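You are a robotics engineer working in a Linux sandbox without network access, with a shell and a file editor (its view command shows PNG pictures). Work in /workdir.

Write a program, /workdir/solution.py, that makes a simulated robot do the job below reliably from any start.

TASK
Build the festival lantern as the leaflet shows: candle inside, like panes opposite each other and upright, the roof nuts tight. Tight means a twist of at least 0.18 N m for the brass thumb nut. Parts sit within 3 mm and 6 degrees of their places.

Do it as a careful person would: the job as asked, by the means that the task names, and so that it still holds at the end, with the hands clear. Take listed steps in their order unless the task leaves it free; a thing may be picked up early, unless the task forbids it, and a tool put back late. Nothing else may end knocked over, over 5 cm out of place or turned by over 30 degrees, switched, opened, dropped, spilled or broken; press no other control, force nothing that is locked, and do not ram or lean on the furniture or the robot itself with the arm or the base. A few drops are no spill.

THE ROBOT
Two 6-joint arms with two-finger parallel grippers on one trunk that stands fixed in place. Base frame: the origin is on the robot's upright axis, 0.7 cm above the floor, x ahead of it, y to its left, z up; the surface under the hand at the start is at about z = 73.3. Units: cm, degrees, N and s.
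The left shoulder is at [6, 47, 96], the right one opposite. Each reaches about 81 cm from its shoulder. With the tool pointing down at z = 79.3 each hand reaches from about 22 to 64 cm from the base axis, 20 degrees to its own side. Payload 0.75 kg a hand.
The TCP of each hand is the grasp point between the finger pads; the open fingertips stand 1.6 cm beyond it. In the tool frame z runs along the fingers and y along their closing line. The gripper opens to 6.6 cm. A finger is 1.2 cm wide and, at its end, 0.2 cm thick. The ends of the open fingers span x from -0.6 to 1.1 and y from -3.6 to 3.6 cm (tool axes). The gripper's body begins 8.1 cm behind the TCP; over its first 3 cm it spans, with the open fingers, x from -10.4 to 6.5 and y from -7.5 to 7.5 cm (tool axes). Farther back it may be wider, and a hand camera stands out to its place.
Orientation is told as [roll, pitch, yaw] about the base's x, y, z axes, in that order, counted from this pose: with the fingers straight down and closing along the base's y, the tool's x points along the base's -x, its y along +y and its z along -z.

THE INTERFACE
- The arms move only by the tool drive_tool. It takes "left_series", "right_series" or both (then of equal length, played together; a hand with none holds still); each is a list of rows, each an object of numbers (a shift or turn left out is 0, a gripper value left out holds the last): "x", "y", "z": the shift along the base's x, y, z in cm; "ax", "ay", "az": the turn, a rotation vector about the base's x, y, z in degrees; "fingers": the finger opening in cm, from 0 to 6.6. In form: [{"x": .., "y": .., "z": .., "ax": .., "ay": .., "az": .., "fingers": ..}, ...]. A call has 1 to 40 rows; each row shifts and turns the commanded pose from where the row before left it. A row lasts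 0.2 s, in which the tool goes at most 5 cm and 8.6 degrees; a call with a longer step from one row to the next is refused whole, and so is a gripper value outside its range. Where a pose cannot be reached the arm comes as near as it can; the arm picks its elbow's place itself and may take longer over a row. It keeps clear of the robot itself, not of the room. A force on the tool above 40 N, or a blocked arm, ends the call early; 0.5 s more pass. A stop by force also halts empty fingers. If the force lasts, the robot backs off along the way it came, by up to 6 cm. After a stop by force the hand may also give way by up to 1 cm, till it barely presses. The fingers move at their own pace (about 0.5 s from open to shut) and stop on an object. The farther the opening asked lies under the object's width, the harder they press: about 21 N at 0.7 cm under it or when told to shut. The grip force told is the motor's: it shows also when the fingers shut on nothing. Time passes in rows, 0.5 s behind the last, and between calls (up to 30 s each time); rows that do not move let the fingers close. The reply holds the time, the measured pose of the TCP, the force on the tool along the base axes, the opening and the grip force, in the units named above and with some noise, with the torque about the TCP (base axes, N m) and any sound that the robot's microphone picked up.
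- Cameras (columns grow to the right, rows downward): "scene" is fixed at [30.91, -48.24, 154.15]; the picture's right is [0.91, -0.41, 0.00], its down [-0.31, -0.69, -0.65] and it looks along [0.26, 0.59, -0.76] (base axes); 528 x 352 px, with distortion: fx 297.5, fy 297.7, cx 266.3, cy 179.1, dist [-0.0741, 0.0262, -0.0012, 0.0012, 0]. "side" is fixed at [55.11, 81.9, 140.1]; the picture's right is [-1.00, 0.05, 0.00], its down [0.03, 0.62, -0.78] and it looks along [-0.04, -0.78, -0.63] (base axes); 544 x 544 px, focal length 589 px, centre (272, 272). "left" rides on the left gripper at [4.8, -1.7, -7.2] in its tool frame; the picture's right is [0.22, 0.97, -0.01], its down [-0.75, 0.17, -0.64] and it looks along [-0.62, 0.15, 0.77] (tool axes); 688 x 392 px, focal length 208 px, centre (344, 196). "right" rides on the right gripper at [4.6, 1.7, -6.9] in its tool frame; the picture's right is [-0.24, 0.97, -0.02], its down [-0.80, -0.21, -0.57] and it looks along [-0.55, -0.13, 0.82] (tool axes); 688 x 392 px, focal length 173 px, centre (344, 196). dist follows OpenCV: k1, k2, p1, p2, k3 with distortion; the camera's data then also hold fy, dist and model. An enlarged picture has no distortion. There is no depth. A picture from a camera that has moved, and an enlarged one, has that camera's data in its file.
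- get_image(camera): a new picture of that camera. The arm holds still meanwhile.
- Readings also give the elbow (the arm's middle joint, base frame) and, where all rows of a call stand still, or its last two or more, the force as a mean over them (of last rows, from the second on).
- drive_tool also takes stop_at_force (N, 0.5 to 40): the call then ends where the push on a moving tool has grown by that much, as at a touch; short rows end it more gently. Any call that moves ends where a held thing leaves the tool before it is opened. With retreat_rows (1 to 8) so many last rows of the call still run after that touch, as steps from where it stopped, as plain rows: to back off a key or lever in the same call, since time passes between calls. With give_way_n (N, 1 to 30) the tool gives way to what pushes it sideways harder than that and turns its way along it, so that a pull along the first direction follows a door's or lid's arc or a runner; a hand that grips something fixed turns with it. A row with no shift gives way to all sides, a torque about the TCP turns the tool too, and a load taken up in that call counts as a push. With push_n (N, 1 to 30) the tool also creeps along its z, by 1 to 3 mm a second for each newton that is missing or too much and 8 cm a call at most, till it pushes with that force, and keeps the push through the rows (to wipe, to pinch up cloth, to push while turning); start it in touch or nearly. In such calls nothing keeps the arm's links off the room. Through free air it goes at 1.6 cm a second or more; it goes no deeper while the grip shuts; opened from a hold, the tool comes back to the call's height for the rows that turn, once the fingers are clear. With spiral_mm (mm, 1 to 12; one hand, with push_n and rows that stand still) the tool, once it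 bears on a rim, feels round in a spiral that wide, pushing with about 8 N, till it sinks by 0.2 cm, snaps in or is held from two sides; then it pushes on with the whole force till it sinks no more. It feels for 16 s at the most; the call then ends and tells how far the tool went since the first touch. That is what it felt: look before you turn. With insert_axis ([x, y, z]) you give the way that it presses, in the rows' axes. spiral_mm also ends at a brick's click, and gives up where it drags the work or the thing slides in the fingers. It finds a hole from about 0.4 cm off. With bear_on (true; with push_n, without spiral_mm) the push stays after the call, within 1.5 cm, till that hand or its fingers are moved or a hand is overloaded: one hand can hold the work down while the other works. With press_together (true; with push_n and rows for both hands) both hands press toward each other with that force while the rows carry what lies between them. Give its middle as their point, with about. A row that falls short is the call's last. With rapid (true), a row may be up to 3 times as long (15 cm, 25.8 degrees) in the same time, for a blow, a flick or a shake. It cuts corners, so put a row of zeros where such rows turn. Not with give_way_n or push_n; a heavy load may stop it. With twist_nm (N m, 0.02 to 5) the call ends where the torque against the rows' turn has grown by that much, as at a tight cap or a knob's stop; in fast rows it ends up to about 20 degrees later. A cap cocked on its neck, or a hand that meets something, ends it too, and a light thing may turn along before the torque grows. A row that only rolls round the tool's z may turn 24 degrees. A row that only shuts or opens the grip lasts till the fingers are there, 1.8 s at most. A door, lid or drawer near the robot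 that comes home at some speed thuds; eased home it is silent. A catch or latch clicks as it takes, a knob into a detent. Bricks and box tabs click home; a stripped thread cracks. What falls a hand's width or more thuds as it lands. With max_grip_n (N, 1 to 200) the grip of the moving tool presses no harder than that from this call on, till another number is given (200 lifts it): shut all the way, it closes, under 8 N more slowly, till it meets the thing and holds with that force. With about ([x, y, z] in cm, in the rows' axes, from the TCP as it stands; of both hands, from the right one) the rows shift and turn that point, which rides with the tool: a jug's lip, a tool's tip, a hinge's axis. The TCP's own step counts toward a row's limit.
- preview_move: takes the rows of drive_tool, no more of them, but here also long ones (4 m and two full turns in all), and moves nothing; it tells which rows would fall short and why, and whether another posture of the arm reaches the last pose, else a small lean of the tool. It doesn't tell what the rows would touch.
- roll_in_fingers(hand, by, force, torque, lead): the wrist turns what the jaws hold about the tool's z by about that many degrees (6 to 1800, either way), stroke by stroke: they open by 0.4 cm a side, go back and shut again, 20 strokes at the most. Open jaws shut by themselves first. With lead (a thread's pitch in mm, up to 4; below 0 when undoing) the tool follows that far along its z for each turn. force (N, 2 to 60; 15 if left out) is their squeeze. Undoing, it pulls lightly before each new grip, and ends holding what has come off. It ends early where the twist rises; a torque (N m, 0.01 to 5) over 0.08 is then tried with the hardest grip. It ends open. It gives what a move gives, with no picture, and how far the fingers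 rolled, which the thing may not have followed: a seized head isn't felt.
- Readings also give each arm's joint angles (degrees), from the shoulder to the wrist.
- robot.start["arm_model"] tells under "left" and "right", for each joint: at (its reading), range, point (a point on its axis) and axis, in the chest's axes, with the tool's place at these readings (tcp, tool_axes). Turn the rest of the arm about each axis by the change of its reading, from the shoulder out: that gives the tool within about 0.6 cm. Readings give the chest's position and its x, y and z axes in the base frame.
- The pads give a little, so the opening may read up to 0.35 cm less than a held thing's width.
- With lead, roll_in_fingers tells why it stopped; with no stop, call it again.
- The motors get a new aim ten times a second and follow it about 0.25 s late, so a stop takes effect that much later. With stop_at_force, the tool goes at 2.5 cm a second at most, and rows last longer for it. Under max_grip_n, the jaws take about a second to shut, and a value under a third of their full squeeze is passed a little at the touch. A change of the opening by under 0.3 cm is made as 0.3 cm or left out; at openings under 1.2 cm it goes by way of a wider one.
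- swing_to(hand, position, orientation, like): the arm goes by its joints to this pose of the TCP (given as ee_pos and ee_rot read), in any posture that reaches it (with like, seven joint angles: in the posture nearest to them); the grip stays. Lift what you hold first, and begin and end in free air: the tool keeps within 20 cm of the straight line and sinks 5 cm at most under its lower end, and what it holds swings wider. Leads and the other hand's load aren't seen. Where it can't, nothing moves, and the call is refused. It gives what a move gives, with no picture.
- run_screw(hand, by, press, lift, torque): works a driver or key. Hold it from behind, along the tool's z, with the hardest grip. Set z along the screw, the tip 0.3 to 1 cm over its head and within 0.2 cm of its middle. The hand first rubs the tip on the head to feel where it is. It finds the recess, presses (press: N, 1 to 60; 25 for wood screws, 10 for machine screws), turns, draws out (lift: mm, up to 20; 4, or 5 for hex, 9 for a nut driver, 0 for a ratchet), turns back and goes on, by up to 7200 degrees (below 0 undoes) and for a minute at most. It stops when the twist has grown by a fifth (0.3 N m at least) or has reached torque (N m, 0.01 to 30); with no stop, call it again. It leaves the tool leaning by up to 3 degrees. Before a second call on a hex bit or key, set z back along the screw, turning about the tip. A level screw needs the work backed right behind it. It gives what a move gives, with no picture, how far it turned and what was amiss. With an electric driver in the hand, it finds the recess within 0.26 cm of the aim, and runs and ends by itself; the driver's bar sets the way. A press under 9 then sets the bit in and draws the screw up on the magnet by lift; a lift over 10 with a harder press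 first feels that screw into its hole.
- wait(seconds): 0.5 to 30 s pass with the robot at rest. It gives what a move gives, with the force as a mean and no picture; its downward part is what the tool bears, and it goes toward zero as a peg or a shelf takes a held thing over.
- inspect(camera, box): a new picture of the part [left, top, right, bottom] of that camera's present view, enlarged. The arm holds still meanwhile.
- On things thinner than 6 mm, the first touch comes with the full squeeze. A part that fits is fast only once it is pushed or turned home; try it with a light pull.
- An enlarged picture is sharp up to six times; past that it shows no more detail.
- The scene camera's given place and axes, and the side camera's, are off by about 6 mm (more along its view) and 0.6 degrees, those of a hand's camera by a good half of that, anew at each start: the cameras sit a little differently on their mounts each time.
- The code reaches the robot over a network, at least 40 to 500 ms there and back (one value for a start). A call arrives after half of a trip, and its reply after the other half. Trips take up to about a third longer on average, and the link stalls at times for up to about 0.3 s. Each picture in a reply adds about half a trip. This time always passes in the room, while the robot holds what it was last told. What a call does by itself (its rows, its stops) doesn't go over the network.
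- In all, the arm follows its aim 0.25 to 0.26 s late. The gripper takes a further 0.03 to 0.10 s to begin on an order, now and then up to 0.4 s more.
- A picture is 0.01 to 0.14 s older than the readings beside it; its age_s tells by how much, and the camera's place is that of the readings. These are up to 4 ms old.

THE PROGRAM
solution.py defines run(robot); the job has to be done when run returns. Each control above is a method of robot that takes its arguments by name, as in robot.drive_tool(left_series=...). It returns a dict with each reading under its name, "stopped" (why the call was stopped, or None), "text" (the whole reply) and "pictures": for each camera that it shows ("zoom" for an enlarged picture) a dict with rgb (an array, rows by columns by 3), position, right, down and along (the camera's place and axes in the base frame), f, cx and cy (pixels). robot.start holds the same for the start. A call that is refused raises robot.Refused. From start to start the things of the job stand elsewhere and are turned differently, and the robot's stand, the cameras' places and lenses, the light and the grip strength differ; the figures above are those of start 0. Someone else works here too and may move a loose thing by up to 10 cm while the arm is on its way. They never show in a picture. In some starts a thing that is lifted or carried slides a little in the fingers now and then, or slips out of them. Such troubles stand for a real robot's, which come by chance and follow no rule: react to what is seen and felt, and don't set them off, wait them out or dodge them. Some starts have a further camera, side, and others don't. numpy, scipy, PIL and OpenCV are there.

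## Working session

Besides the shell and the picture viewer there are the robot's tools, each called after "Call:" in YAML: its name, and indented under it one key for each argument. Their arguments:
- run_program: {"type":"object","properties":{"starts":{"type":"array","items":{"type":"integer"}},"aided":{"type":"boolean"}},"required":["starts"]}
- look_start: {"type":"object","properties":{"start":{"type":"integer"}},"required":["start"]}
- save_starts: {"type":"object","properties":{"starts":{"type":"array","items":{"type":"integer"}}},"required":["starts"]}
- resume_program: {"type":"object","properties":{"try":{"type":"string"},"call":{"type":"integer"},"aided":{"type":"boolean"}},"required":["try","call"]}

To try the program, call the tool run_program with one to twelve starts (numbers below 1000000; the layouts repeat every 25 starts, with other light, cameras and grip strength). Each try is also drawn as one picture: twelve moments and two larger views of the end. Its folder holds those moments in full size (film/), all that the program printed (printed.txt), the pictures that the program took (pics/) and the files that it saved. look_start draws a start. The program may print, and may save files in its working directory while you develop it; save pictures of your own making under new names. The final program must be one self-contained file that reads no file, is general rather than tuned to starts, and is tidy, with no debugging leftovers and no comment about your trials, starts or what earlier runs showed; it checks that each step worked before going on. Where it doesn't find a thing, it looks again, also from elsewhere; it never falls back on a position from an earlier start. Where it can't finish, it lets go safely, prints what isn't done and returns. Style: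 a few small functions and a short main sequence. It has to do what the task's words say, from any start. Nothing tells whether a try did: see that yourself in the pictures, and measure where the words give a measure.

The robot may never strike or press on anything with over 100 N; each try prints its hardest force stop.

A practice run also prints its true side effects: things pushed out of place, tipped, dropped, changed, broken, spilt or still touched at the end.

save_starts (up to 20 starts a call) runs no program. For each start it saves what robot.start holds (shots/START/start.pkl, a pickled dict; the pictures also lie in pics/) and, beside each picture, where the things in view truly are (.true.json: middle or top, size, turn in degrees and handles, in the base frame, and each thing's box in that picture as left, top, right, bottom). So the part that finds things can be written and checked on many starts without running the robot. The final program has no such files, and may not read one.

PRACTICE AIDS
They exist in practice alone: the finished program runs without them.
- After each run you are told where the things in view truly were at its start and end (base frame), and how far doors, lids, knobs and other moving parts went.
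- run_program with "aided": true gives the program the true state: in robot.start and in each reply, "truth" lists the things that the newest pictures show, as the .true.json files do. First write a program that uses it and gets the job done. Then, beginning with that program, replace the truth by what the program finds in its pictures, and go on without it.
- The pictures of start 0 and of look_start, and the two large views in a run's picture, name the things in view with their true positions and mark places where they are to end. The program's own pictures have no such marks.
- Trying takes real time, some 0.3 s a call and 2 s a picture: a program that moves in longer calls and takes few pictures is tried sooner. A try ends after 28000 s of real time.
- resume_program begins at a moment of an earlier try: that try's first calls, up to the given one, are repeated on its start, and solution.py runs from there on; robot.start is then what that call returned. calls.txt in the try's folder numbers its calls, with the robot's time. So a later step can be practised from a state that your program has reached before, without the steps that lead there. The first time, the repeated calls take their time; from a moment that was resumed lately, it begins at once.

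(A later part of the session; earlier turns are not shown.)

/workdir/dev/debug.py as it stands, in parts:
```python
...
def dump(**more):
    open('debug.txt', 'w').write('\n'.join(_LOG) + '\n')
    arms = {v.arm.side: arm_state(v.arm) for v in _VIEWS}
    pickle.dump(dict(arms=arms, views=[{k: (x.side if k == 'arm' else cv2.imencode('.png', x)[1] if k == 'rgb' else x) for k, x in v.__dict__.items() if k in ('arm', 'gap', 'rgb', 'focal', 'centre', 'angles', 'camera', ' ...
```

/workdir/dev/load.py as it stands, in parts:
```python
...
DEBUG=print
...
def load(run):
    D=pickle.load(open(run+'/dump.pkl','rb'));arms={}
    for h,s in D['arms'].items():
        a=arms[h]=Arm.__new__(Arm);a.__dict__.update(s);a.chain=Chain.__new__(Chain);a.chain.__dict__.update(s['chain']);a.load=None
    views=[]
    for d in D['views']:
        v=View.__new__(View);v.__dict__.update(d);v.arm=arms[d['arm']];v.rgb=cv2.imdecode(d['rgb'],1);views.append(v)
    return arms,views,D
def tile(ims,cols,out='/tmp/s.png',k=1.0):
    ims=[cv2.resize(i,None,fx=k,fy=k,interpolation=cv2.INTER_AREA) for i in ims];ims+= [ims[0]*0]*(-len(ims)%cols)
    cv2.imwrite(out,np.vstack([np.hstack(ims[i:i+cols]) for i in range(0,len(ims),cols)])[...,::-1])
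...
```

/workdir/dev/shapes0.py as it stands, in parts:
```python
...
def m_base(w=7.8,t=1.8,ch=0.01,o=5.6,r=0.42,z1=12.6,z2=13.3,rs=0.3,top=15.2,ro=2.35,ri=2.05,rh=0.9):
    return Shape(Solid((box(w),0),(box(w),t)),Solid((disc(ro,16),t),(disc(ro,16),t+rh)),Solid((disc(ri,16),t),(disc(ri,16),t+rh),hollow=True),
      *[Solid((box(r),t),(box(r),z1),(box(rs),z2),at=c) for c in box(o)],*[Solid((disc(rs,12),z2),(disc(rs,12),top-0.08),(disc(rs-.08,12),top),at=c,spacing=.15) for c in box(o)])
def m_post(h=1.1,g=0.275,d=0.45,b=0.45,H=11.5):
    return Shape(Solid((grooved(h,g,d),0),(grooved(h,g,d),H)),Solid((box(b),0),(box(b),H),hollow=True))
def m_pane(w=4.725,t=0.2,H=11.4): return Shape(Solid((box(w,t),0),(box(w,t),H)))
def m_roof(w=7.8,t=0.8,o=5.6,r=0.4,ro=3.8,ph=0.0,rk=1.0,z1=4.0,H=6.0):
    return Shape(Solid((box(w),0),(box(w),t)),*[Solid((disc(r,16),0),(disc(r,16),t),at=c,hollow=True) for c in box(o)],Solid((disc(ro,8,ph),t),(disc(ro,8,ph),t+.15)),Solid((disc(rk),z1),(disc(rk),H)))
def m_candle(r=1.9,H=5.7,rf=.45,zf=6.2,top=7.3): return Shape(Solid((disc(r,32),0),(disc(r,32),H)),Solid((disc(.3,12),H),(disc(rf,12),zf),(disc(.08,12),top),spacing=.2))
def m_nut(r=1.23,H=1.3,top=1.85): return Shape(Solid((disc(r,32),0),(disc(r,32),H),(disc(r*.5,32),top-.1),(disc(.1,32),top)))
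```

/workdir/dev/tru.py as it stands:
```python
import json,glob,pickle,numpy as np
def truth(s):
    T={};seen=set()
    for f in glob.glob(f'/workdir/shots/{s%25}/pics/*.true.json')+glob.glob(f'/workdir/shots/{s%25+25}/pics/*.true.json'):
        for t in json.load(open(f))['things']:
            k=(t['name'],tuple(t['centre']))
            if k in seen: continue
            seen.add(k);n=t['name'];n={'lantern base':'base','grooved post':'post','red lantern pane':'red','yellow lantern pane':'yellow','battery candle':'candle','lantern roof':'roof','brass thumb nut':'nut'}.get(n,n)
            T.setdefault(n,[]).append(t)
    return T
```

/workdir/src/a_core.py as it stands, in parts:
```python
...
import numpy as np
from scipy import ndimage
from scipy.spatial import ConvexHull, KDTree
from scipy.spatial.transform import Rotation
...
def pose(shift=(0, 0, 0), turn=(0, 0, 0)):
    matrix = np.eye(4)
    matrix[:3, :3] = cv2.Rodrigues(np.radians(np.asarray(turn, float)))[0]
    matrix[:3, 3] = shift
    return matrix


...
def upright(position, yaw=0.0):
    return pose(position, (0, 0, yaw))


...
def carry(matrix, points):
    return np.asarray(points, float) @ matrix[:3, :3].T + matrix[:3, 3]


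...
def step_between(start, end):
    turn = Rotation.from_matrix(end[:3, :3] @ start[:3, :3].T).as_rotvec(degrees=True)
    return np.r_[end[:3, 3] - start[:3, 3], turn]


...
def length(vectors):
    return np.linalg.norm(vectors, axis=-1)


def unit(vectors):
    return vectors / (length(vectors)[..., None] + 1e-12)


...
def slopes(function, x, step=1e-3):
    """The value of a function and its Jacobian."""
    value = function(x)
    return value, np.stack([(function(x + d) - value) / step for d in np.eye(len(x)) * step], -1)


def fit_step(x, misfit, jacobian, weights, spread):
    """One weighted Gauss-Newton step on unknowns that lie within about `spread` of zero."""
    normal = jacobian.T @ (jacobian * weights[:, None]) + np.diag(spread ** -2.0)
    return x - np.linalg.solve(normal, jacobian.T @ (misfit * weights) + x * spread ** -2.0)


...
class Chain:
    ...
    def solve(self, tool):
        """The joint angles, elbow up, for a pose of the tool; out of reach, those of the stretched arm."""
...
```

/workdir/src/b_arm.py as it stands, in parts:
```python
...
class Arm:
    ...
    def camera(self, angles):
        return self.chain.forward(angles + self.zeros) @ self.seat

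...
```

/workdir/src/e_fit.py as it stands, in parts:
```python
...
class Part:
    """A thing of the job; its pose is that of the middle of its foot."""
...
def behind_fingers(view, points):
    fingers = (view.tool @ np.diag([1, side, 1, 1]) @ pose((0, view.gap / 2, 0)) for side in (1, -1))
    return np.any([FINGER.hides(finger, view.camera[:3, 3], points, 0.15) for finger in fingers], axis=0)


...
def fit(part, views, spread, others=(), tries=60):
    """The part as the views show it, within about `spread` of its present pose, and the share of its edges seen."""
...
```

Call:
run_program:
  starts: [0,1,2,3,5,8,11,12,14,15,17,22]

```text
start 0: the program ran to its end; ended at 113 s after 53 calls; force stops 0; side effects: none; picture: runs/016_start0/film.png
truly, at the start (base frame, cm): lantern base middle [59.2, 9.7, 80.8], turned -99.0 degrees; grooved post middle [47.3, 45.4, 80.0], turned 91.0 degrees; grooved post middle [54.0, 45.9, 80.0], turned -35.0 degrees; grooved post middle [59.1, 42.8, 80.0], turned -69.0 degrees; grooved post middle [64.3, 43.8, 80.0], turned -117.0 degrees; red lantern pane middle [49.1, 30.9, 79.9], turned -83.0 degrees; yellow lantern pane middle [60.9, 32.2, 79.9], turned -83.0 degrees; red lantern pane middle [55.0, 31.6, 79.9], turned -83.0 degrees; yellow lantern pane middle [66.8, 32.9, 79.9], turned -83.0 degrees; battery candle middle [56.8, -27.2, 76.9], turned 111.0 degrees; lantern roof middle [62.1, -13.7, 76.3], turned -94.0 degrees; brass thumb nut middle [46.4, -4.9, 74.2], turned 81.0 degrees; brass thumb nut middle [47.5, -10.3, 74.2], turned 72.0 degrees; brass thumb nut middle [41.1, -15.6, 74.2], turned 49.0 degrees; brass thumb nut middle [47.2, -27.4, 74.2], turned 61.0 degrees; pine parts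 board middle [57.7, 36.4, 74.8], turned -83.0 degrees
truly, at the end (base frame, cm): lantern base middle [59.2, 9.7, 80.8], turned -99.0 degrees; grooved post middle [47.3, 45.4, 80.0], turned 91.0 degrees; grooved post middle [54.0, 45.9, 80.0], turned -35.0 degrees; grooved post middle [59.1, 42.8, 80.0], turned -69.0 degrees; grooved post middle [64.3, 43.8, 80.0], turned -117.0 degrees; red lantern pane middle [49.1, 30.9, 79.9], turned -83.0 degrees; yellow lantern pane middle [60.9, 32.2, 79.9], turned -83.0 degrees; red lantern pane middle [55.0, 31.6, 79.9], turned -83.0 degrees; yellow lantern pane middle [66.8, 32.9, 79.9], turned -83.0 degrees; battery candle middle [56.8, -27.2, 76.9], turned 111.0 degrees; lantern roof middle [62.1, -13.7, 76.3], turned -94.0 degrees; brass thumb nut middle [46.4, -4.9, 74.2], turned 81.0 degrees; brass thumb nut middle [47.5, -10.3, 74.2], turned 72.0 degrees; brass thumb nut middle [41.1, -15.6, 74.2], turned 49.0 degrees; brass thumb nut middle [47.2, -27.4, 74.2], turned 61.0 degrees; yellow walnut dish middle [46.6, -50.2, 75.0], turned 167.0 degrees

start 1: the program ran to its end; ended at 117 s after 53 calls; force stops 0; side effects: none; picture: runs/016_start1/film.png
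truly, at the start (base frame, cm): lantern base middle [56.3, 13.0, 81.0], turned -71.0 degrees; grooved post middle [48.2, 44.2, 80.1], turned -89.0 degrees; grooved post middle [53.0, 47.2, 80.1], turned -74.0 degrees; grooved post middle [59.2, 43.3, 80.1], turned -178.0 degrees; grooved post middle [64.9, 44.3, 80.1], turned 173.0 degrees; red lantern pane middle [48.0, 31.3, 80.0], turned -83.0 degrees; yellow lantern pane middle [60.5, 32.8, 80.0], turned -83.0 degrees; red lantern pane middle [54.2, 32.0, 80.0], turned -83.0 degrees; yellow lantern pane middle [66.7, 33.5, 80.0], turned -83.0 degrees; battery candle middle [52.4, -22.2, 76.8], turned 133.0 degrees; lantern roof middle [67.7, -13.3, 76.2], turned -82.0 degrees; brass thumb nut middle [46.1, -6.7, 74.0], turned 106.0 degrees; brass thumb nut middle [49.2, -11.2, 74.0], turned 110.0 degrees; brass thumb nut middle [44.4, -17.2, 74.0], turned 128.0 degrees; brass thumb nut middle [44.1, -24.1, 74.0], turned 62.0 degrees; pine parts board middle [57.0, 37.1, 74.6], turned -83.0 degrees
truly, at the end (base frame, cm): lantern base middle [56.3, 13.0, 81.0], turned -71.0 degrees; grooved post middle [48.2, 44.2, 80.1], turned -89.0 degrees; grooved post middle [53.0, 47.2, 80.1], turned -74.0 degrees; grooved post middle [59.2, 43.3, 80.1], turned -178.0 degrees; grooved post middle [64.9, 44.3, 80.1], turned 173.0 degrees; red lantern pane middle [48.0, 31.3, 80.0], turned -83.0 degrees; yellow lantern pane middle [60.5, 32.8, 80.0], turned -83.0 degrees; red lantern pane middle [54.2, 32.0, 80.0], turned -83.0 degrees; yellow lantern pane middle [66.7, 33.5, 80.0], turned -83.0 degrees; battery candle middle [52.4, -22.2, 76.8], turned 133.0 degrees; lantern roof middle [67.7, -13.3, 76.2], turned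 -82.0 degrees; brass thumb nut middle [46.1, -6.7, 74.0], turned 106.0 degrees; brass thumb nut middle [49.2, -11.2, 74.0], turned 110.0 degrees; brass thumb nut middle [44.4, -17.2, 74.0], turned 128.0 degrees; brass thumb nut middle [44.1, -24.1, 74.0], turned 62.0 degrees; white melon seed dish middle [52.7, -43.5, 74.9], turned -23.0 degrees

start 2: the program ran to its end; ended at 124 s after 53 calls; force stops 0; side effects: none; picture: runs/016_start2/film.png
truly, at the start (base frame, cm): lantern base middle [51.3, 7.6, 80.2], turned -61.0 degrees; grooved post middle [41.3, 37.3, 79.4], turned 91.0 degrees; grooved post middle [48.9, 35.4, 79.4], turned -163.0 degrees; grooved post middle [55.0, 36.3, 79.4], turned 164.0 degrees; grooved post middle [60.6, 36.3, 79.4], turned -104.0 degrees; red lantern pane middle [43.1, 26.1, 79.3], turned -88.0 degrees; yellow lantern pane middle [54.3, 26.6, 79.3], turned -88.0 degrees; red lantern pane middle [48.7, 26.3, 79.3], turned -88.0 degrees; yellow lantern pane middle [59.9, 26.8, 79.3], turned -88.0 degrees; battery candle middle [72.5, -33.0, 76.5], turned 46.0 degrees; lantern roof middle [62.2, -12.6, 75.9], turned -93.0 degrees; brass thumb nut middle [43.0, -8.6, 74.0], turned 68.0 degrees; brass thumb nut middle [43.9, -16.8, 74.0], turned 98.0 degrees; brass thumb nut middle [53.7, -27.5, 74.0], turned 117.0 degrees; brass thumb nut middle [38.7, -24.9, 74.0], turned 117.0 degrees; small socket wheel middle [23.5, 76.7, 74.9], turned -133.0 degrees
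truly, at the end (base frame, cm): lantern base middle [51.3, 7.6, 80.2], turned -61.0 degrees; grooved post middle [41.3, 37.3, 79.4], turned 91.0 degrees; grooved post middle [48.9, 35.4, 79.4], turned -163.0 degrees; grooved post middle [55.0, 36.3, 79.4], turned 164.0 degrees; grooved post middle [60.6, 36.3, 79.4], turned -104.0 degrees; red lantern pane middle [43.1, 26.1, 79.3], turned -88.0 degrees; yellow lantern pane middle [54.3, 26.6, 79.3], turned -88.0 degrees; red lantern pane middle [48.7, 26.3, 79.3], turned -88.0 degrees; yellow lantern pane middle [59.9, 26.8, 79.3], turned -88.0 degrees; battery candle middle [72.5, -33.0, 76.5], turned 46.0 degrees; lantern roof middle [62.2, -12.6, 75.9], turned -93.0 degrees; brass thumb nut middle [43.0, -8.6, 74.0], turned 68.0 degrees; brass thumb nut middle [43.9, -16.8, 74.0], turned 98.0 degrees; brass thumb nut middle [53.7, -27.5, 74.0], turned 117.0 degrees; brass thumb nut middle [38.7, -24.9, 74.0], turned 117.0 degrees; white melon seed dish middle [49.9, -46.3, 74.8], turned 52.0 degrees

start 3: the program ran to its end; ended at 112 s after 53 calls; force stops 0; side effects: none; picture: runs/016_start3/film.png
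truly, at the start (base frame, cm): lantern base middle [62.3, 12.4, 81.9], turned -50.0 degrees; grooved post middle [48.2, 40.6, 81.1], turned -100.0 degrees; grooved post middle [55.7, 43.0, 81.1], turned -82.0 degrees; grooved post middle [60.2, 41.2, 81.1], turned -176.0 degrees; grooved post middle [64.4, 40.5, 81.1], turned -75.0 degrees; red lantern pane middle [47.8, 31.7, 81.1], turned -94.0 degrees; yellow lantern pane middle [58.9, 30.9, 81.1], turned -94.0 degrees; red lantern pane middle [53.3, 31.3, 81.1], turned -94.0 degrees; yellow lantern pane middle [64.4, 30.5, 81.1], turned -94.0 degrees; battery candle middle [67.1, -27.3, 78.3], turned 102.0 degrees; lantern roof middle [65.9, -16.1, 77.7], turned -73.0 degrees; brass thumb nut middle [39.4, 5.6, 75.7], turned 49.0 degrees; brass thumb nut middle [45.1, -13.4, 75.7], turned 113.0 degrees; brass thumb nut middle [52.0, -12.1, 75.7], turned 71.0 degrees; brass thumb nut middle [52.3, -27.2, 75.7], turned 131.0 degrees; small socket wheel middle [33.8, 83.0, 76.5], turned -37.0 degrees
truly, at the end (base frame, cm): lantern base middle [62.3, 12.4, 81.9], turned -50.0 degrees; grooved post middle [48.2, 40.6, 81.1], turned -100.0 degrees; grooved post middle [55.7, 43.0, 81.1], turned -82.0 degrees; grooved post middle [60.2, 41.2, 81.1], turned -176.0 degrees; grooved post middle [64.4, 40.5, 81.1], turned -75.0 degrees; red lantern pane middle [47.8, 31.7, 81.1], turned -94.0 degrees; yellow lantern pane middle [58.9, 30.9, 81.1], turned -94.0 degrees; red lantern pane middle [53.3, 31.3, 81.1], turned -94.0 degrees; yellow lantern pane middle [64.4, 30.5, 81.1], turned -94.0 degrees; battery candle middle [67.1, -27.3, 78.3], turned 102.0 degrees; lantern roof middle [65.9, -16.1, 77.7], turned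 -73.0 degrees; brass thumb nut middle [39.4, 5.6, 75.7], turned 49.0 degrees; brass thumb nut middle [45.1, -13.4, 75.7], turned 113.0 degrees; brass thumb nut middle [52.0, -12.1, 75.7], turned 71.0 degrees; brass thumb nut middle [52.3, -27.2, 75.7], turned 131.0 degrees; white melon seed dish middle [42.2, -37.0, 76.7], turned -41.0 degrees

start 5: the program ran to its end; ended at 111 s after 53 calls; force stops 0; side effects: none; picture: runs/016_start5/film.png
truly, at the start (base frame, cm): lantern base middle [59.7, 4.5, 82.0], turned -103.0 degrees; grooved post middle [37.2, 36.5, 81.1], turned 55.0 degrees; grooved post middle [41.5, 34.0, 81.1], turned 152.0 degrees; grooved post middle [48.5, 35.2, 81.1], turned -167.0 degrees; grooved post middle [55.3, 37.0, 81.1], turned -20.0 degrees; red lantern pane middle [40.0, 21.9, 81.1], turned -77.0 degrees; yellow lantern pane middle [52.0, 24.8, 81.1], turned -77.0 degrees; red lantern pane middle [46.0, 23.3, 81.1], turned -77.0 degrees; yellow lantern pane middle [58.0, 26.2, 81.1], turned -77.0 degrees; battery candle middle [56.6, -36.6, 77.9], turned 96.0 degrees; lantern roof middle [62.5, -19.0, 77.3], turned -90.0 degrees; brass thumb nut middle [49.6, -13.8, 75.1], turned 52.0 degrees; brass thumb nut middle [50.5, -20.6, 75.1], turned 95.0 degrees; brass thumb nut middle [48.4, -27.1, 75.1], turned 91.0 degrees; brass thumb nut middle [37.4, -22.2, 75.1], turned 125.0 degrees; pine parts board middle [48.1, 28.6, 75.7], turned -77.0 degrees
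truly, at the end (base frame, cm): lantern base middle [59.7, 4.5, 82.0], turned -103.0 degrees; grooved post middle [37.2, 36.5, 81.1], turned 55.0 degrees; grooved post middle [41.5, 34.0, 81.1], turned 152.0 degrees; grooved post middle [48.5, 35.2, 81.1], turned -167.0 degrees; grooved post middle [55.3, 37.0, 81.1], turned -20.0 degrees; red lantern pane middle [40.0, 21.9, 81.1], turned -77.0 degrees; yellow lantern pane middle [52.0, 24.8, 81.1], turned -77.0 degrees; red lantern pane middle [46.0, 23.3, 81.1], turned -77.0 degrees; yellow lantern pane middle [58.0, 26.2, 81.1], turned -77.0 degrees; battery candle middle [56.6, -36.6, 77.9], turned 96.0 degrees; lantern roof middle [62.5, -19.0, 77.3], turned -90.0 degrees; brass thumb nut middle [49.6, -13.8, 75.1], turned 52.0 degrees; brass thumb nut middle [50.5, -20.6, 75.1], turned 95.0 degrees; brass thumb nut middle [48.4, -27.1, 75.1], turned 91.0 degrees; brass thumb nut middle [37.4, -22.2, 75.1], turned 125.0 degrees; white melon seed dish middle [46.3, -48.1, 76.1], turned 21.0 degrees

start 8: the program ran to its end; ended at 120 s after 53 calls; force stops 0; side effects: none; picture: runs/016_start8/film.png
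truly, at the start (base frame, cm): lantern base middle [59.3, 11.8, 82.7], turned -98.0 degrees; grooved post middle [42.9, 46.1, 81.8], turned 104.0 degrees; grooved post middle [47.4, 46.0, 81.8], turned 95.0 degrees; grooved post middle [53.8, 43.4, 81.8], turned 35.0 degrees; grooved post middle [60.5, 46.1, 81.8], turned 109.0 degrees; red lantern pane middle [42.0, 32.6, 81.8], turned -95.0 degrees; yellow lantern pane middle [54.7, 31.5, 81.8], turned -95.0 degrees; red lantern pane middle [48.3, 32.1, 81.8], turned -95.0 degrees; yellow lantern pane middle [61.1, 31.0, 81.8], turned -95.0 degrees; battery candle middle [59.3, -27.1, 78.5], turned 102.0 degrees; lantern roof middle [62.3, -12.9, 77.8], turned -85.0 degrees; brass thumb nut middle [45.4, 4.0, 75.6], turned 109.0 degrees; brass thumb nut middle [43.4, -10.8, 75.6], turned 81.0 degrees; brass thumb nut middle [42.3, -21.1, 75.6], turned 92.0 degrees; brass thumb nut middle [49.3, -24.6, 75.6], turned 73.0 degrees; small socket wheel middle [25.8, 76.8, 76.3], turned -40.0 degrees
truly, at the end (base frame, cm): lantern base middle [59.3, 11.8, 82.7], turned -98.0 degrees; grooved post middle [42.9, 46.1, 81.8], turned 104.0 degrees; grooved post middle [47.4, 46.0, 81.8], turned 95.0 degrees; grooved post middle [53.8, 43.4, 81.8], turned 35.0 degrees; grooved post middle [60.5, 46.1, 81.8], turned 109.0 degrees; red lantern pane middle [42.0, 32.6, 81.8], turned -95.0 degrees; yellow lantern pane middle [54.7, 31.5, 81.8], turned -95.0 degrees; red lantern pane middle [48.3, 32.1, 81.8], turned -95.0 degrees; yellow lantern pane middle [61.1, 31.0, 81.8], turned -95.0 degrees; battery candle middle [59.3, -27.1, 78.5], turned 102.0 degrees; lantern roof middle [62.3, -12.9, 77.8], turned -85.0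 degrees; brass thumb nut middle [45.4, 4.0, 75.6], turned 109.0 degrees; brass thumb nut middle [43.4, -10.8, 75.6], turned 81.0 degrees; brass thumb nut middle [42.3, -21.1, 75.6], turned 92.0 degrees; brass thumb nut middle [49.3, -24.6, 75.6], turned 73.0 degrees; white melon seed dish middle [45.5, -43.6, 76.6], turned -36.0 degrees

start 11: the program ran to its end; ended at 123 s after 53 calls; force stops 0; side effects: none; picture: runs/016_start11/film.png
truly, at the start (base frame, cm): lantern base middle [58.2, -16.2, 81.2], turned -85.0 degrees; grooved post middle [40.7, 20.8, 80.3], turned 81.0 degrees; grooved post middle [46.9, 19.5, 80.3], turned -100.0 degrees; grooved post middle [51.5, 19.9, 80.3], turned -86.0 degrees; grooved post middle [57.4, 21.4, 80.3], turned -63.0 degrees; red lantern pane middle [42.1, 7.4, 80.3], turned -85.0 degrees; yellow lantern pane middle [48.4, 8.0, 80.3], turned -85.0 degrees; red lantern pane middle [54.7, 8.5, 80.3], turned -85.0 degrees; yellow lantern pane middle [61.1, 9.1, 80.3], turned -85.0 degrees; battery candle middle [53.9, -40.6, 77.0], turned 119.0 degrees; lantern roof middle [67.4, -40.7, 76.3], turned -63.0 degrees; brass thumb nut middle [66.1, -27.5, 74.1], turned 78.0 degrees; brass thumb nut middle [48.1, -35.2, 74.1], turned 49.0 degrees; brass thumb nut middle [49.4, -50.9, 74.1], turned 114.0 degrees; brass thumb nut middle [41.9, -47.8, 74.1], turned 108.0 degrees; pine parts board middle [50.9, 13.0, 74.7], turned -85.0 degrees
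truly, at the end (base frame, cm): lantern base middle [58.2, -16.2, 81.2], turned -85.0 degrees; grooved post middle [40.7, 20.8, 80.3], turned 81.0 degrees; grooved post middle [46.9, 19.5, 80.3], turned -100.0 degrees; grooved post middle [51.5, 19.9, 80.3], turned -86.0 degrees; grooved post middle [57.4, 21.4, 80.3], turned -63.0 degrees; red lantern pane middle [42.1, 7.4, 80.3], turned -85.0 degrees; yellow lantern pane middle [48.4, 8.0, 80.3], turned -85.0 degrees; red lantern pane middle [54.7, 8.5, 80.3], turned -85.0 degrees; yellow lantern pane middle [61.1, 9.1, 80.3], turned -85.0 degrees; battery candle middle [53.9, -40.6, 77.0], turned 119.0 degrees; lantern roof middle [67.4, -40.7, 76.3], turned -63.0 degrees; brass thumb nut middle [66.1, -27.5, 74.1], turned 78.0 degrees; brass thumb nut middle [48.1, -35.2, 74.1], turned 49.0 degrees; brass thumb nut middle [49.4, -50.9, 74.1], turned 114.0 degrees; brass thumb nut middle [41.9, -47.8, 74.1], turned 108.0 degrees; small socket wheel middle [22.2, 43.3, 74.8], turned -95.0 degrees

start 12: the program ran to its end; ended at 109 s after 53 calls; force stops 0; side effects: none; picture: runs/016_start12/film.png
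truly, at the start (base frame, cm): lantern base middle [56.2, 2.2, 81.1], turned -91.0 degrees; grooved post middle [44.8, 34.5, 80.3], turned -92.0 degrees; grooved post middle [50.5, 34.3, 80.3], turned -92.0 degrees; grooved post middle [56.3, 34.1, 80.3], turned -92.0 degrees; grooved post middle [62.0, 33.9, 80.3], turned -92.0 degrees; red lantern pane middle [44.6, 22.4, 80.3], turned -92.0 degrees; yellow lantern pane middle [56.1, 22.0, 80.3], turned -92.0 degrees; red lantern pane middle [50.3, 22.2, 80.3], turned -92.0 degrees; yellow lantern pane middle [61.8, 21.8, 80.3], turned -92.0 degrees; battery candle middle [54.8, -37.0, 77.3], turned 88.0 degrees; lantern roof middle [67.2, -23.5, 76.7], turned -90.0 degrees; brass thumb nut middle [39.5, -1.4, 74.7], turned 127.0 degrees; brass thumb nut middle [52.4, -13.0, 74.7], turned 80.0 degrees; brass thumb nut middle [45.6, -18.1, 74.7], turned 106.0 degrees; brass thumb nut middle [44.7, -23.0, 74.7], turned 98.0 degrees; small socket wheel middle [33.8, 65.3, 75.6], turned -33.0 degrees
truly, at the end (base frame, cm): lantern base middle [56.2, 2.2, 81.1], turned -91.0 degrees; grooved post middle [44.8, 34.5, 80.3], turned -92.0 degrees; grooved post middle [50.5, 34.3, 80.3], turned -92.0 degrees; grooved post middle [56.3, 34.1, 80.3], turned -92.0 degrees; grooved post middle [62.0, 33.9, 80.3], turned -92.0 degrees; red lantern pane middle [44.6, 22.4, 80.3], turned -92.0 degrees; yellow lantern pane middle [56.1, 22.0, 80.3], turned -92.0 degrees; red lantern pane middle [50.3, 22.2, 80.3], turned -92.0 degrees; yellow lantern pane middle [61.8, 21.8, 80.3], turned -92.0 degrees; battery candle middle [54.8, -37.0, 77.3], turned 88.0 degrees; lantern roof middle [67.2, -23.5, 76.7], turned -90.0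 degrees; brass thumb nut middle [39.5, -1.4, 74.7], turned 127.0 degrees; brass thumb nut middle [52.4, -13.0, 74.7], turned 80.0 degrees; brass thumb nut middle [45.6, -18.1, 74.7], turned 106.0 degrees; brass thumb nut middle [44.7, -23.0, 74.7], turned 98.0 degrees; white melon seed dish middle [48.9, -44.1, 75.8], turned -19.0 degrees

start 14: the program ran to its end; ended at 117 s after 53 calls; force stops 0; side effects: none; picture: runs/016_start14/film.png
truly, at the start (base frame, cm): lantern base middle [58.0, 10.0, 82.6], turned -73.0 degrees; grooved post middle [45.4, 40.9, 81.7], turned -80.0 degrees; grooved post middle [52.0, 43.4, 81.7], turned -7.0 degrees; grooved post middle [60.1, 41.3, 81.7], turned 179.0 degrees; grooved post middle [65.9, 41.0, 81.7], turned 140.0 degrees; red lantern pane middle [48.2, 28.6, 81.6], turned -85.0 degrees; yellow lantern pane middle [61.0, 29.7, 81.6], turned -85.0 degrees; red lantern pane middle [54.6, 29.1, 81.6], turned -85.0 degrees; yellow lantern pane middle [67.4, 30.2, 81.6], turned -85.0 degrees; battery candle middle [73.1, -25.3, 78.4], turned 125.0 degrees; lantern roof middle [63.9, -10.3, 77.7], turned -81.0 degrees; brass thumb nut middle [46.0, -4.0, 75.4], turned 143.0 degrees; brass thumb nut middle [52.1, -13.0, 75.4], turned 71.0 degrees; brass thumb nut middle [48.6, -20.1, 75.4], turned 80.0 degrees; brass thumb nut middle [55.6, -24.9, 75.4], turned 91.0 degrees; small socket wheel middle [26.2, 79.2, 76.1], turned -80.0 degrees
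truly, at the end (base frame, cm): lantern base middle [58.0, 10.0, 82.6], turned -73.0 degrees; grooved post middle [45.4, 40.9, 81.7], turned -80.0 degrees; grooved post middle [52.0, 43.4, 81.7], turned -7.0 degrees; grooved post middle [60.1, 41.3, 81.7], turned 179.0 degrees; grooved post middle [65.9, 41.0, 81.7], turned 140.0 degrees; red lantern pane middle [48.2, 28.6, 81.6], turned -85.0 degrees; yellow lantern pane middle [61.0, 29.7, 81.6], turned -85.0 degrees; red lantern pane middle [54.6, 29.1, 81.6], turned -85.0 degrees; yellow lantern pane middle [67.4, 30.2, 81.6], turned -85.0 degrees; battery candle middle [73.1, -25.3, 78.4], turned 125.0 degrees; lantern roof middle [63.9, -10.3, 77.7], turned -81.0 degrees; brass thumb nut middle [46.0, -4.0, 75.4], turned 143.0 degrees; brass thumb nut middle [52.1, -13.0, 75.4], turned 71.0 degrees; brass thumb nut middle [48.6, -20.1, 75.4], turned 80.0 degrees; brass thumb nut middle [55.6, -24.9, 75.4], turned 91.0 degrees; white melon seed dish middle [50.6, -41.1, 76.2], turned 28.0 degrees

start 15: the program ran to its end; ended at 121 s after 53 calls; force stops 0; side effects: none; picture: runs/016_start15/film.png
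truly, at the start (base frame, cm): lantern base middle [55.6, -12.4, 80.6], turned -123.0 degrees; grooved post middle [40.6, 26.6, 79.8], turned 173.0 degrees; grooved post middle [45.8, 28.0, 79.8], turned -14.0 degrees; grooved post middle [51.9, 26.6, 79.8], turned -107.0 degrees; grooved post middle [58.7, 23.0, 79.8], turned 63.0 degrees; red lantern pane middle [40.4, 15.8, 79.7], turned -97.0 degrees; yellow lantern pane middle [46.1, 15.1, 79.7], turned -97.0 degrees; red lantern pane middle [51.7, 14.3, 79.7], turned -97.0 degrees; yellow lantern pane middle [57.4, 13.6, 79.7], turned -97.0 degrees; battery candle middle [59.0, -50.5, 76.8], turned 101.0 degrees; lantern roof middle [57.8, -36.1, 76.2], turned -89.0 degrees; brass thumb nut middle [37.9, -22.8, 74.2], turned 117.0 degrees; brass thumb nut middle [38.0, -28.7, 74.2], turned 86.0 degrees; brass thumb nut middle [31.7, -38.4, 74.2], turned 52.0 degrees; brass thumb nut middle [45.4, -47.2, 74.2], turned 115.0 degrees; white melon seed dish middle [45.8, -62.8, 75.2], turned 9.0 degrees
truly, at the end (base frame, cm): lantern base middle [55.6, -12.4, 80.6], turned -123.0 degrees; grooved post middle [40.6, 26.6, 79.8], turned 173.0 degrees; grooved post middle [45.8, 28.0, 79.8], turned -14.0 degrees; grooved post middle [51.9, 26.6, 79.8], turned -107.0 degrees; grooved post middle [58.7, 23.0, 79.8], turned 63.0 degrees; red lantern pane middle [40.4, 15.8, 79.7], turned -97.0 degrees; yellow lantern pane middle [46.1, 15.1, 79.7], turned -97.0 degrees; red lantern pane middle [51.7, 14.3, 79.7], turned -97.0 degrees; yellow lantern pane middle [57.4, 13.6, 79.7], turned -97.0 degrees; battery candle middle [59.0, -50.5, 76.8], turned 101.0 degrees; lantern roof middle [57.8, -36.1, 76.2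], turned -89.0 degrees; brass thumb nut middle [37.9, -22.8, 74.2], turned 117.0 degrees; brass thumb nut middle [38.0, -28.7, 74.2], turned 86.0 degrees; brass thumb nut middle [31.7, -38.4, 74.2], turned 52.0 degrees; brass thumb nut middle [45.4, -47.2, 74.2], turned 115.0 degrees; small socket wheel middle [30.6, 59.4, 75.0], turned -114.0 degrees

start 17: the program ran to its end; ended at 127 s after 53 calls; force stops 0; side effects: none; picture: runs/016_start17/film.png
truly, at the start (base frame, cm): lantern base middle [54.6, -0.3, 81.1], turned -101.0 degrees; grooved post middle [51.2, 33.8, 80.2], turned -10.0 degrees; grooved post middle [55.4, 36.3, 80.2], turned -40.0 degrees; grooved post middle [62.4, 33.6, 80.2], turned 97.0 degrees; grooved post middle [70.2, 35.1, 80.2], turned -120.0 degrees; red lantern pane middle [49.8, 22.4, 80.1], turned -98.0 degrees; yellow lantern pane middle [60.0, 20.5, 80.1], turned -85.0 degrees; red lantern pane middle [56.1, 21.5, 80.1], turned -98.0 degrees; yellow lantern pane middle [68.7, 19.8, 80.1], turned -98.0 degrees; battery candle middle [55.3, -39.1, 76.9], turned 66.0 degrees; lantern roof middle [62.6, -24.2, 76.2], turned -88.0 degrees; brass thumb nut middle [39.5, -7.9, 74.0], turned 132.0 degrees; brass thumb nut middle [51.4, -20.7, 74.0], turned 108.0 degrees; brass thumb nut middle [44.8, -23.5, 74.0], turned 107.0 degrees; brass thumb nut middle [48.9, -40.9, 74.0], turned 43.0 degrees; small socket wheel middle [35.9, 67.0, 74.8], turned -130.0 degrees
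truly, at the end (base frame, cm): lantern base middle [54.6, -0.3, 81.1], turned -101.0 degrees; grooved post middle [51.2, 33.8, 80.2], turned -10.0 degrees; grooved post middle [55.4, 36.3, 80.2], turned -40.0 degrees; grooved post middle [62.4, 33.6, 80.2], turned 97.0 degrees; grooved post middle [70.2, 35.1, 80.2], turned -120.0 degrees; red lantern pane middle [49.8, 22.4, 80.1], turned -98.0 degrees; yellow lantern pane middle [60.0, 20.5, 80.1], turned -85.0 degrees; red lantern pane middle [56.1, 21.5, 80.1], turned -98.0 degrees; yellow lantern pane middle [68.7, 19.8, 80.1], turned -98.0 degrees; battery candle middle [55.3, -39.1, 76.9], turned 66.0 degrees; lantern roof middle [62.6, -24.2, 76.2], turned -88.0 degrees; brass thumb nut middle [39.5, -7.9, 74.0], turned 132.0 degrees; brass thumb nut middle [51.4, -20.7, 74.0], turned 108.0 degrees; brass thumb nut middle [44.8, -23.5, 74.0], turned 107.0 degrees; brass thumb nut middle [48.9, -40.9, 74.0], turned 43.0 degrees; white melon seed dish middle [47.9, -55.0, 74.8], turned -2.0 degrees

start 22: the program ran to its end; ended at 111 s after 53 calls; force stops 0; side effects: none; picture: runs/016_start22/film.png
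truly, at the start (base frame, cm): lantern base middle [53.3, 9.3, 81.7], turned -73.0 degrees; grooved post middle [47.5, 41.1, 80.9], turned -21.0 degrees; grooved post middle [54.0, 43.2, 80.9], turned -75.0 degrees; grooved post middle [58.7, 47.5, 80.9], turned -137.0 degrees; grooved post middle [64.0, 46.7, 80.9], turned 120.0 degrees; red lantern pane middle [67.5, 36.6, 80.8], turned -71.0 degrees; yellow lantern pane middle [56.2, 32.7, 80.8], turned -71.0 degrees; red lantern pane middle [61.8, 34.6, 80.8], turned -71.0 degrees; yellow lantern pane middle [50.5, 30.8, 80.8], turned -71.0 degrees; battery candle middle [58.0, -32.9, 77.8], turned 113.0 degrees; lantern roof middle [67.6, -17.1, 77.1], turned -85.0 degrees; brass thumb nut middle [44.9, -10.6, 75.1], turned 105.0 degrees; brass thumb nut middle [52.7, -17.0, 75.1], turned 138.0 degrees; brass thumb nut middle [40.2, -13.2, 75.1], turned 111.0 degrees; brass thumb nut middle [49.3, -12.9, 75.1], turned 72.0 degrees; pine parts board middle [57.4, 37.9, 75.6], turned -71.0 degrees
truly, at the end (base frame, cm): lantern base middle [53.3, 9.3, 81.7], turned -73.0 degrees; grooved post middle [47.5, 41.1, 80.9], turned -21.0 degrees; grooved post middle [54.0, 43.2, 80.9], turned -75.0 degrees; grooved post middle [58.7, 47.5, 80.9], turned -137.0 degrees; grooved post middle [64.0, 46.7, 80.9], turned 120.0 degrees; red lantern pane middle [67.5, 36.6, 80.8], turned -71.0 degrees; yellow lantern pane middle [56.2, 32.7, 80.8], turned -71.0 degrees; red lantern pane middle [61.8, 34.6, 80.8], turned -71.0 degrees; yellow lantern pane middle [50.5, 30.8, 80.8], turned -71.0 degrees; battery candle middle [58.0, -32.9, 77.8], turned 113.0 degrees; lantern roof middle [67.6, -17.1, 77.1], turned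 -85.0 degrees; brass thumb nut middle [44.9, -10.6, 75.1], turned 105.0 degrees; brass thumb nut middle [52.7, -17.0, 75.1], turned 138.0 degrees; brass thumb nut middle [40.2, -13.2, 75.1], turned 111.0 degrees; brass thumb nut middle [49.3, -12.9, 75.1], turned 72.0 degrees; white melon seed dish middle [49.0, -42.5, 75.9], turned 31.0 degrees
```

```bash
cd /workdir; du -sh runs; df -h . | tail -1
```

```text
588M	runs
/dev/vda        252G  2.1G   80G   3% /
```

```bash
cd /workdir && python3 - <<'E'
s=open('src/a_core.py').read()
s=s.replace("from scipy import ndimage\n","from scipy import ndimage, sparse\n")
open('src/a_core.py','w').write(s)
E
cat > src/c_calib.py <<'E'


# ---------------------------------------------------------------- calibration

# How far the joints' zeros (6) and a camera's seat (shift 3, turn 3) may be off.
CALIBRATION_SPREAD = np.tile([0.8, 0.5, 0.6, 2, 2, 6, 0.35, 0.35, 0.35, 0.35, 0.35, 0.01], 2)


def landmarks(view):
    """Rays through the distinctive spots of a picture, and what each spot looks like."""
    grey = cv2.cvtColor(view.rgb, cv2.COLOR_RGB2GRAY)
    grey = cv2.resize(cv2.convertScaleAbs(grey, alpha=130 / np.percentile(grey, 70)), None, fx=2, fy=2,
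                      interpolation=cv2.INTER_CUBIC)
    spots, looks = cv2.SIFT_create(1500, contrastThreshold=0.015).detectAndCompute(grey, None)
    pixels = (np.array([spot.pt for spot in spots]) + 0.25) / 2
    rays = np.c_[(pixels - view.centre) / view.focal, np.ones(len(pixels))]
    free = ~behind_fingers(view, carry(view.camera, rays * 30))
    return unit(rays[free]), np.sqrt(looks / looks.sum(1, keepdims=True))[free]


def like_spots(first, second):
    """The index pairs of the spots that look clearly most alike in two pictures."""
    distance = 1 - first @ second.T
    best, runner_up = np.partition(distance, 1, axis=1)[:, :2].T
    a, b = np.arange(len(first)), distance.argmin(1)
    return np.c_[a, b][(best < 0.55 * runner_up) & (distance.argmin(0)[b] == a)]


def calibrate(arms, views):
    """Finds the joints' zeros and the cameras' seats that make the rays of all pictures meet.

    Returns the points in which they meet.
    """
    rays, looks = zip(*map(landmarks, views))
    counts = [len(bundle) for bundle in rays]
    rays, owner, first = np.concatenate(rays), np.repeat(range(len(views)), counts), np.cumsum([0, *counts])
    pairs = np.concatenate([like_spots(looks[i], looks[j]) + first[[i, j]]
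                            for i, j in itertools.combinations(range(len(views)), 2)])

    def lines(x, spots):
        for arm, values in zip(arms, x.reshape(2, 12)):
            arm.zeros, arm.seat = values[:6], pose(values[6:9], values[9:]) @ arm.told_seat
        for view in views:
            view.camera = view.arm.camera(view.angles)
        cameras = np.array([view.camera for view in views])[owner[spots]]
        return cameras[:, :3, 3], np.einsum("nij,nj->ni", cameras[:, :3, :3], rays[spots])

    def pair_misses(x):
        (eye_a, a), (eye_b, b) = lines(x, pairs[:, 0]), lines(x, pairs[:, 1])
        plane_a, plane_b = np.cross(eye_a - eye_b, a), np.cross(eye_a - eye_b, b)
        return np.degrees((plane_a * b).sum(1) / length(np.c_[plane_a, plane_b]))

    def meeting(x):
        eyes, ways = lines(x, spots)
        across = np.eye(3) - ways[:, None] * ways[:, :, None]
        points = np.linalg.solve((members @ across.reshape(-1, 9)).reshape(-1, 3, 3) + 1e-9 * np.eye(3),
                                 (members @ np.einsum("nij,nj->ni", across, eyes))[..., None])[track, :, 0]
        return points, np.degrees(unit(points - eyes) - ways)

    x = np.zeros(24)
    for tolerance in np.geomspace(6, 0.1, 12):
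        misses, jacobian = slopes(pair_misses, x)
        x = fit_step(x, misses, jacobian, 0.2 / (tolerance ** 2 + misses ** 2), CALIBRATION_SPREAD)
    for tolerance in (0.6, 0.4, 0.25, 0.15, 0.1, 0.1, 0.1, 0.1):
        spots, links = np.unique(pairs[np.abs(pair_misses(x)) < 0.25], return_inverse=True)
        graph = sparse.coo_array((np.ones(len(links)), links.T), shape=(len(spots),) * 2)
        track = sparse.csgraph.connected_components(graph, directed=False)[1]
        members = sparse.csr_array((np.ones(len(track)), (track, range(len(track)))))
        misses, jacobian = slopes(lambda x: meeting(x)[1].ravel(), x)
        worst = ndimage.maximum(length(misses.reshape(-1, 3)), track, track)
        weights = (tolerance / (tolerance ** 2 + worst ** 2 / 4)) ** 2
        x = fit_step(x, misses, jacobian, np.repeat(weights, 3), CALIBRATION_SPREAD)
    DEBUG("calib", len(pairs), len(spots), (worst < 0.3).mean(), np.bincount(np.bincount(track[worst < 0.3]))[2:8], "\n", x.reshape(2, 12))
    return meeting(x)[0][(worst < 0.3) & (np.bincount(track)[track] > 2)]
E
cat > dev/cal_all.py <<'E'
exec(open('dev/load.py').read());exec(open('dev/shapes0.py').read())
import time
def tp(t): return upright(np.array(t['centre'])-[0,0,t['size'][2]/2],t['yaw'])
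M=dict(base=m_base(),roof=m_roof(),candle=m_candle(),nut=m_nut(),post=m_post(),red=m_pane(),yellow=m_pane())
for s in map(int,sys.argv[1:]):
    arms,V,D=load(f'runs/016_start{s}');T=truth(s);t=time.time()
    X=calibrate([arms['left'],arms['right']],V);print(s,len(X),round(time.time()-t,1))
    pickle.dump(({h:(a.zeros,a.seat) for h,a in arms.items()},X),open(f'runs/016_start{s}/cal.pkl','wb'))
    sc=T['base'][0]['size'][2]/15.2
    P=[Part(n,M[n],tp(t),sc) for n in M for t in T[n]]
    print('   ',*[step_between(p.pose,fit(p,V,[.7,.7,.4,0,0,3,0],tries=20)[0].pose)[:3] for p in (P[0],P[1],P[2],P[3],P[7],P[10])])
E
OMP_NUM_THREADS=1 python3 dev/cal_all.py 0 1 2 3 5 8 > /tmp/a.txt 2>&1 & OMP_NUM_THREADS=1 python3 dev/cal_all.py 11 12 14 15 17 22 > /tmp/b.txt 2>&1; wait; cat /tmp/a.txt /tmp/b.txt
```

```text
calib 8508 5254 0.9069280548153787 [1080  300  157   70   47   30] 
 [[ 0.38 -0.1   0.11 -0.44  1.24 -8.84  0.05 -0.08 -0.37 -0.04  0.69 -0.  ]
 [ 0.54  0.05  0.11 -0.78 -0.42 -0.09 -0.38 -0.12  0.41  0.13  0.09 -0.  ]]
0 2605 9.2
    [-0.16  0.12  0.11] [-0.07  0.23 -0.39] [-0.07  0.22 -0.21] [-0.09  0.16 -0.02] [-0.32  0.19 -0.01] [-0.24  0.14 -0.16]
calib 6134 4058 0.9019221291276491 [946 230  80  55  35  17] 
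 [[ 0.89 -0.24 -0.08 -1.24  0.68  3.62  0.31  0.17  0.78  0.07  0.39  0.  ]
 [-0.22  0.18 -0.61  1.59 -1.2  -1.52 -0.3  -0.19  0.05 -0.12  0.18 -0.  ]]
1 1768 8.5
    [0.19 0.46 0.15] [ 0.48  0.47 -0.17] [0.44 0.38 0.01] [0.38 0.26 0.01] [ 0.42  0.25 -0.01] [-0.04  0.35  0.07]
calib 6859 3900 0.9297435897435897 [998 222  80  42  24  15] 
 [[ 0.59 -0.16  0.22 -2.41 -1.04 -1.05 -0.    0.12  0.08 -0.1   0.24 -0.  ]
 [-0.15  0.02 -0.2  -0.14  0.71 -3.25 -0.3   0.49 -0.58 -0.17  0.09 -0.  ]]
2 1630 8.4
    [ 0.13 -0.22  0.17] [ 0.14 -0.17 -0.2 ] [-0.04 -0.27  0.  ] [ 0.11 -0.09 -0.01] [ 0.14 -0.26 -0.01] [ 0.17 -0.2  -0.07]
calib 8338 4840 0.8675619834710744 [1045  232  112   68   33   26] 
 [[ 0.57  0.63 -0.98 -4.14 -0.31 -1.88 -0.15  0.11 -0.29  0.06  0.26 -0.  ]
 [ 1.56  0.41 -0.06 -7.02  1.74 -2.5   0.39 -0.14  0.35 -0.05  0.25 -0.  ]]
3 2109 8.2
    [ 0.25 -0.77  0.11] [-0.43 -0.59 -0.41] [-0.34 -0.95 -0.39] [-0.01 -0.53  0.09] [ 0.31 -0.78  0.26] [ 0.25 -0.82  0.1 ]
calib 6598 4184 0.9134799235181644 [1026  266  120   36   19   10] 
 [[ 0.69 -0.14  0.06 -0.17 -0.9   2.81  0.18 -0.02 -0.21 -0.1   0.46  0.  ]
 [ 1.51  0.03 -0.77 -2.53 -2.48  0.95  0.06  0.2   0.07 -0.15  0.29  0.  ]]
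5 1770 8.4
    [ 0.77  0.57 -0.01] [ 0.86  0.5  -0.01] [1.29 0.43 0.16] [0.88 0.48 0.24] [0.51 0.32 0.14] [0.41 0.51 0.23]
calib 7044 4070 0.9031941031941032 [988 229  97  54  27   9] 
 [[-0.06  0.24 -0.35  1.25  0.32  2.6   0.78 -0.06 -0.43  0.09 -0.05  0.  ]
 [ 1.67  0.07 -0.22 -3.84 -1.42 -2.52 -0.05 -0.24 -0.07  0.09  0.36 -0.  ]]
8 1700 8.6
    [0.26 0.45 0.14] [ 0.45  0.3  -0.24] [ 0.45  0.25 -0.1 ] [0.3  0.18 0.11] [-0.02  0.33  0.06] [0.03 0.42 0.08]
calib 7701 4399 0.8874744260059104 [905 208  87  61  52  32] 
 [[-0.2   0.11 -0.27 -0.46 -0.72  3.11 -0.13  0.14  0.33 -0.19  0.19  0.  ]
 [-0.35  0.04 -0.01  0.17  0.29  0.68  0.54  0.2  -0.67 -0.34 -0.05  0.  ]]
11 2094 8.7
    [ 0.18 -0.28  0.09] [ 0.04 -0.28 -0.4 ] [ 0.06 -0.21 -0.19] [ 0.2  -0.24 -0.02] [ 0.27 -0.23 -0.01] [ 0.23 -0.26  0.02]
calib 8116 4715 0.8861081654294803 [897 193  90  78  58  44] 
 [[ 0.19  0.21 -0.56 -1.67 -1.46  0.75 -0.46  0.22  0.54 -0.08 -0.15  0.  ]
 [-0.14  0.03 -0.08 -1.   -0.23  1.12  0.06 -0.08 -0.47 -0.26 -0.26  0.  ]]
12 2384 8.5
    [ 0.19 -0.34  0.14] [ 0.29 -0.51 -0.18] [ 0.08 -0.47 -0.  ] [ 0.38 -0.36  0.13] [ 0.63 -0.36  0.05] [ 0.67 -0.49  0.03]
calib 7667 4798 0.8903709879116298 [1083  227  117   64   50   25] 
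 [[ 0.15  0.15 -0.61 -0.65  0.14 -3.7   0.29 -0.26 -0.45 -0.32  0.36 -0.  ]
 [ 0.66  0.09 -0.25 -1.95 -0.32 -2.11 -0.32  0.54 -0.3   0.06 -0.24 -0.  ]]
14 2106 8.3
    [ 0.14 -0.13  0.35] [ 0.28 -0.1  -0.21] [ 0.3  -0.08 -0.11] [ 0.24 -0.02  0.13] [0.36 0.1  0.03] [ 0.11 -0.06  0.1 ]
calib 8340 4966 0.9101892871526379 [1071  250  122   82   54   29] 
 [[ 0.02  0.2  -0.27 -0.04  2.39  0.02 -0.01  0.78  0.57  0.06  0.12  0.  ]
 [-0.41  0.09  0.08  1.31  1.45 -3.24  0.04  0.2   0.05  0.08  0.24 -0.  ]]
15 2378 8.7
    [-0.58  0.01 -0.07] [-0.61  0.06 -0.33] [-0.55  0.08 -0.17] [-0.59  0.14 -0.06] [-0.66  0.04 -0.14] [-0.6   0.06 -0.16]
calib 10481 5678 0.8952095808383234 [1211  267  118   77   54   40] 
 [[-1.17 -0.05  0.06  4.14 -1.25 -1.49  0.04  0.19 -0.05  0.15  0.09 -0.  ]
 [-1.08 -0.16 -0.11  3.61 -1.44 -0.31 -0.15 -0.28  0.04  0.26 -0.34 -0.  ]]
17 2661 9.2
    [0.38 0.2  0.  ] [ 0.65  0.23 -0.01] [0.6  0.25 0.15] [0.5  0.21 0.15] [ 0.49  0.33 -0.02] [ 0.6   0.42 -0.16]
calib 8710 5056 0.8833069620253164 [920 252 115  77  52  32] 
 [[-1.4   0.26 -0.54  0.17 -3.34 -1.42  0.04  0.32  0.53 -0.08  0.09 -0.  ]
 [-0.04 -0.06  0.55 -3.76  1.34 -1.84 -0.04  0.04 -0.14 -0.22  0.13 -0.  ]]
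22 2626 9.1
    [ 0.42 -0.68  0.12] [-0.16 -0.83 -0.37] [-0.57 -0.7  -0.23] [ 0.15 -0.93 -0.17] [ 0.63 -0.42 -0.13] [-0.19  0.28  0.07]
```

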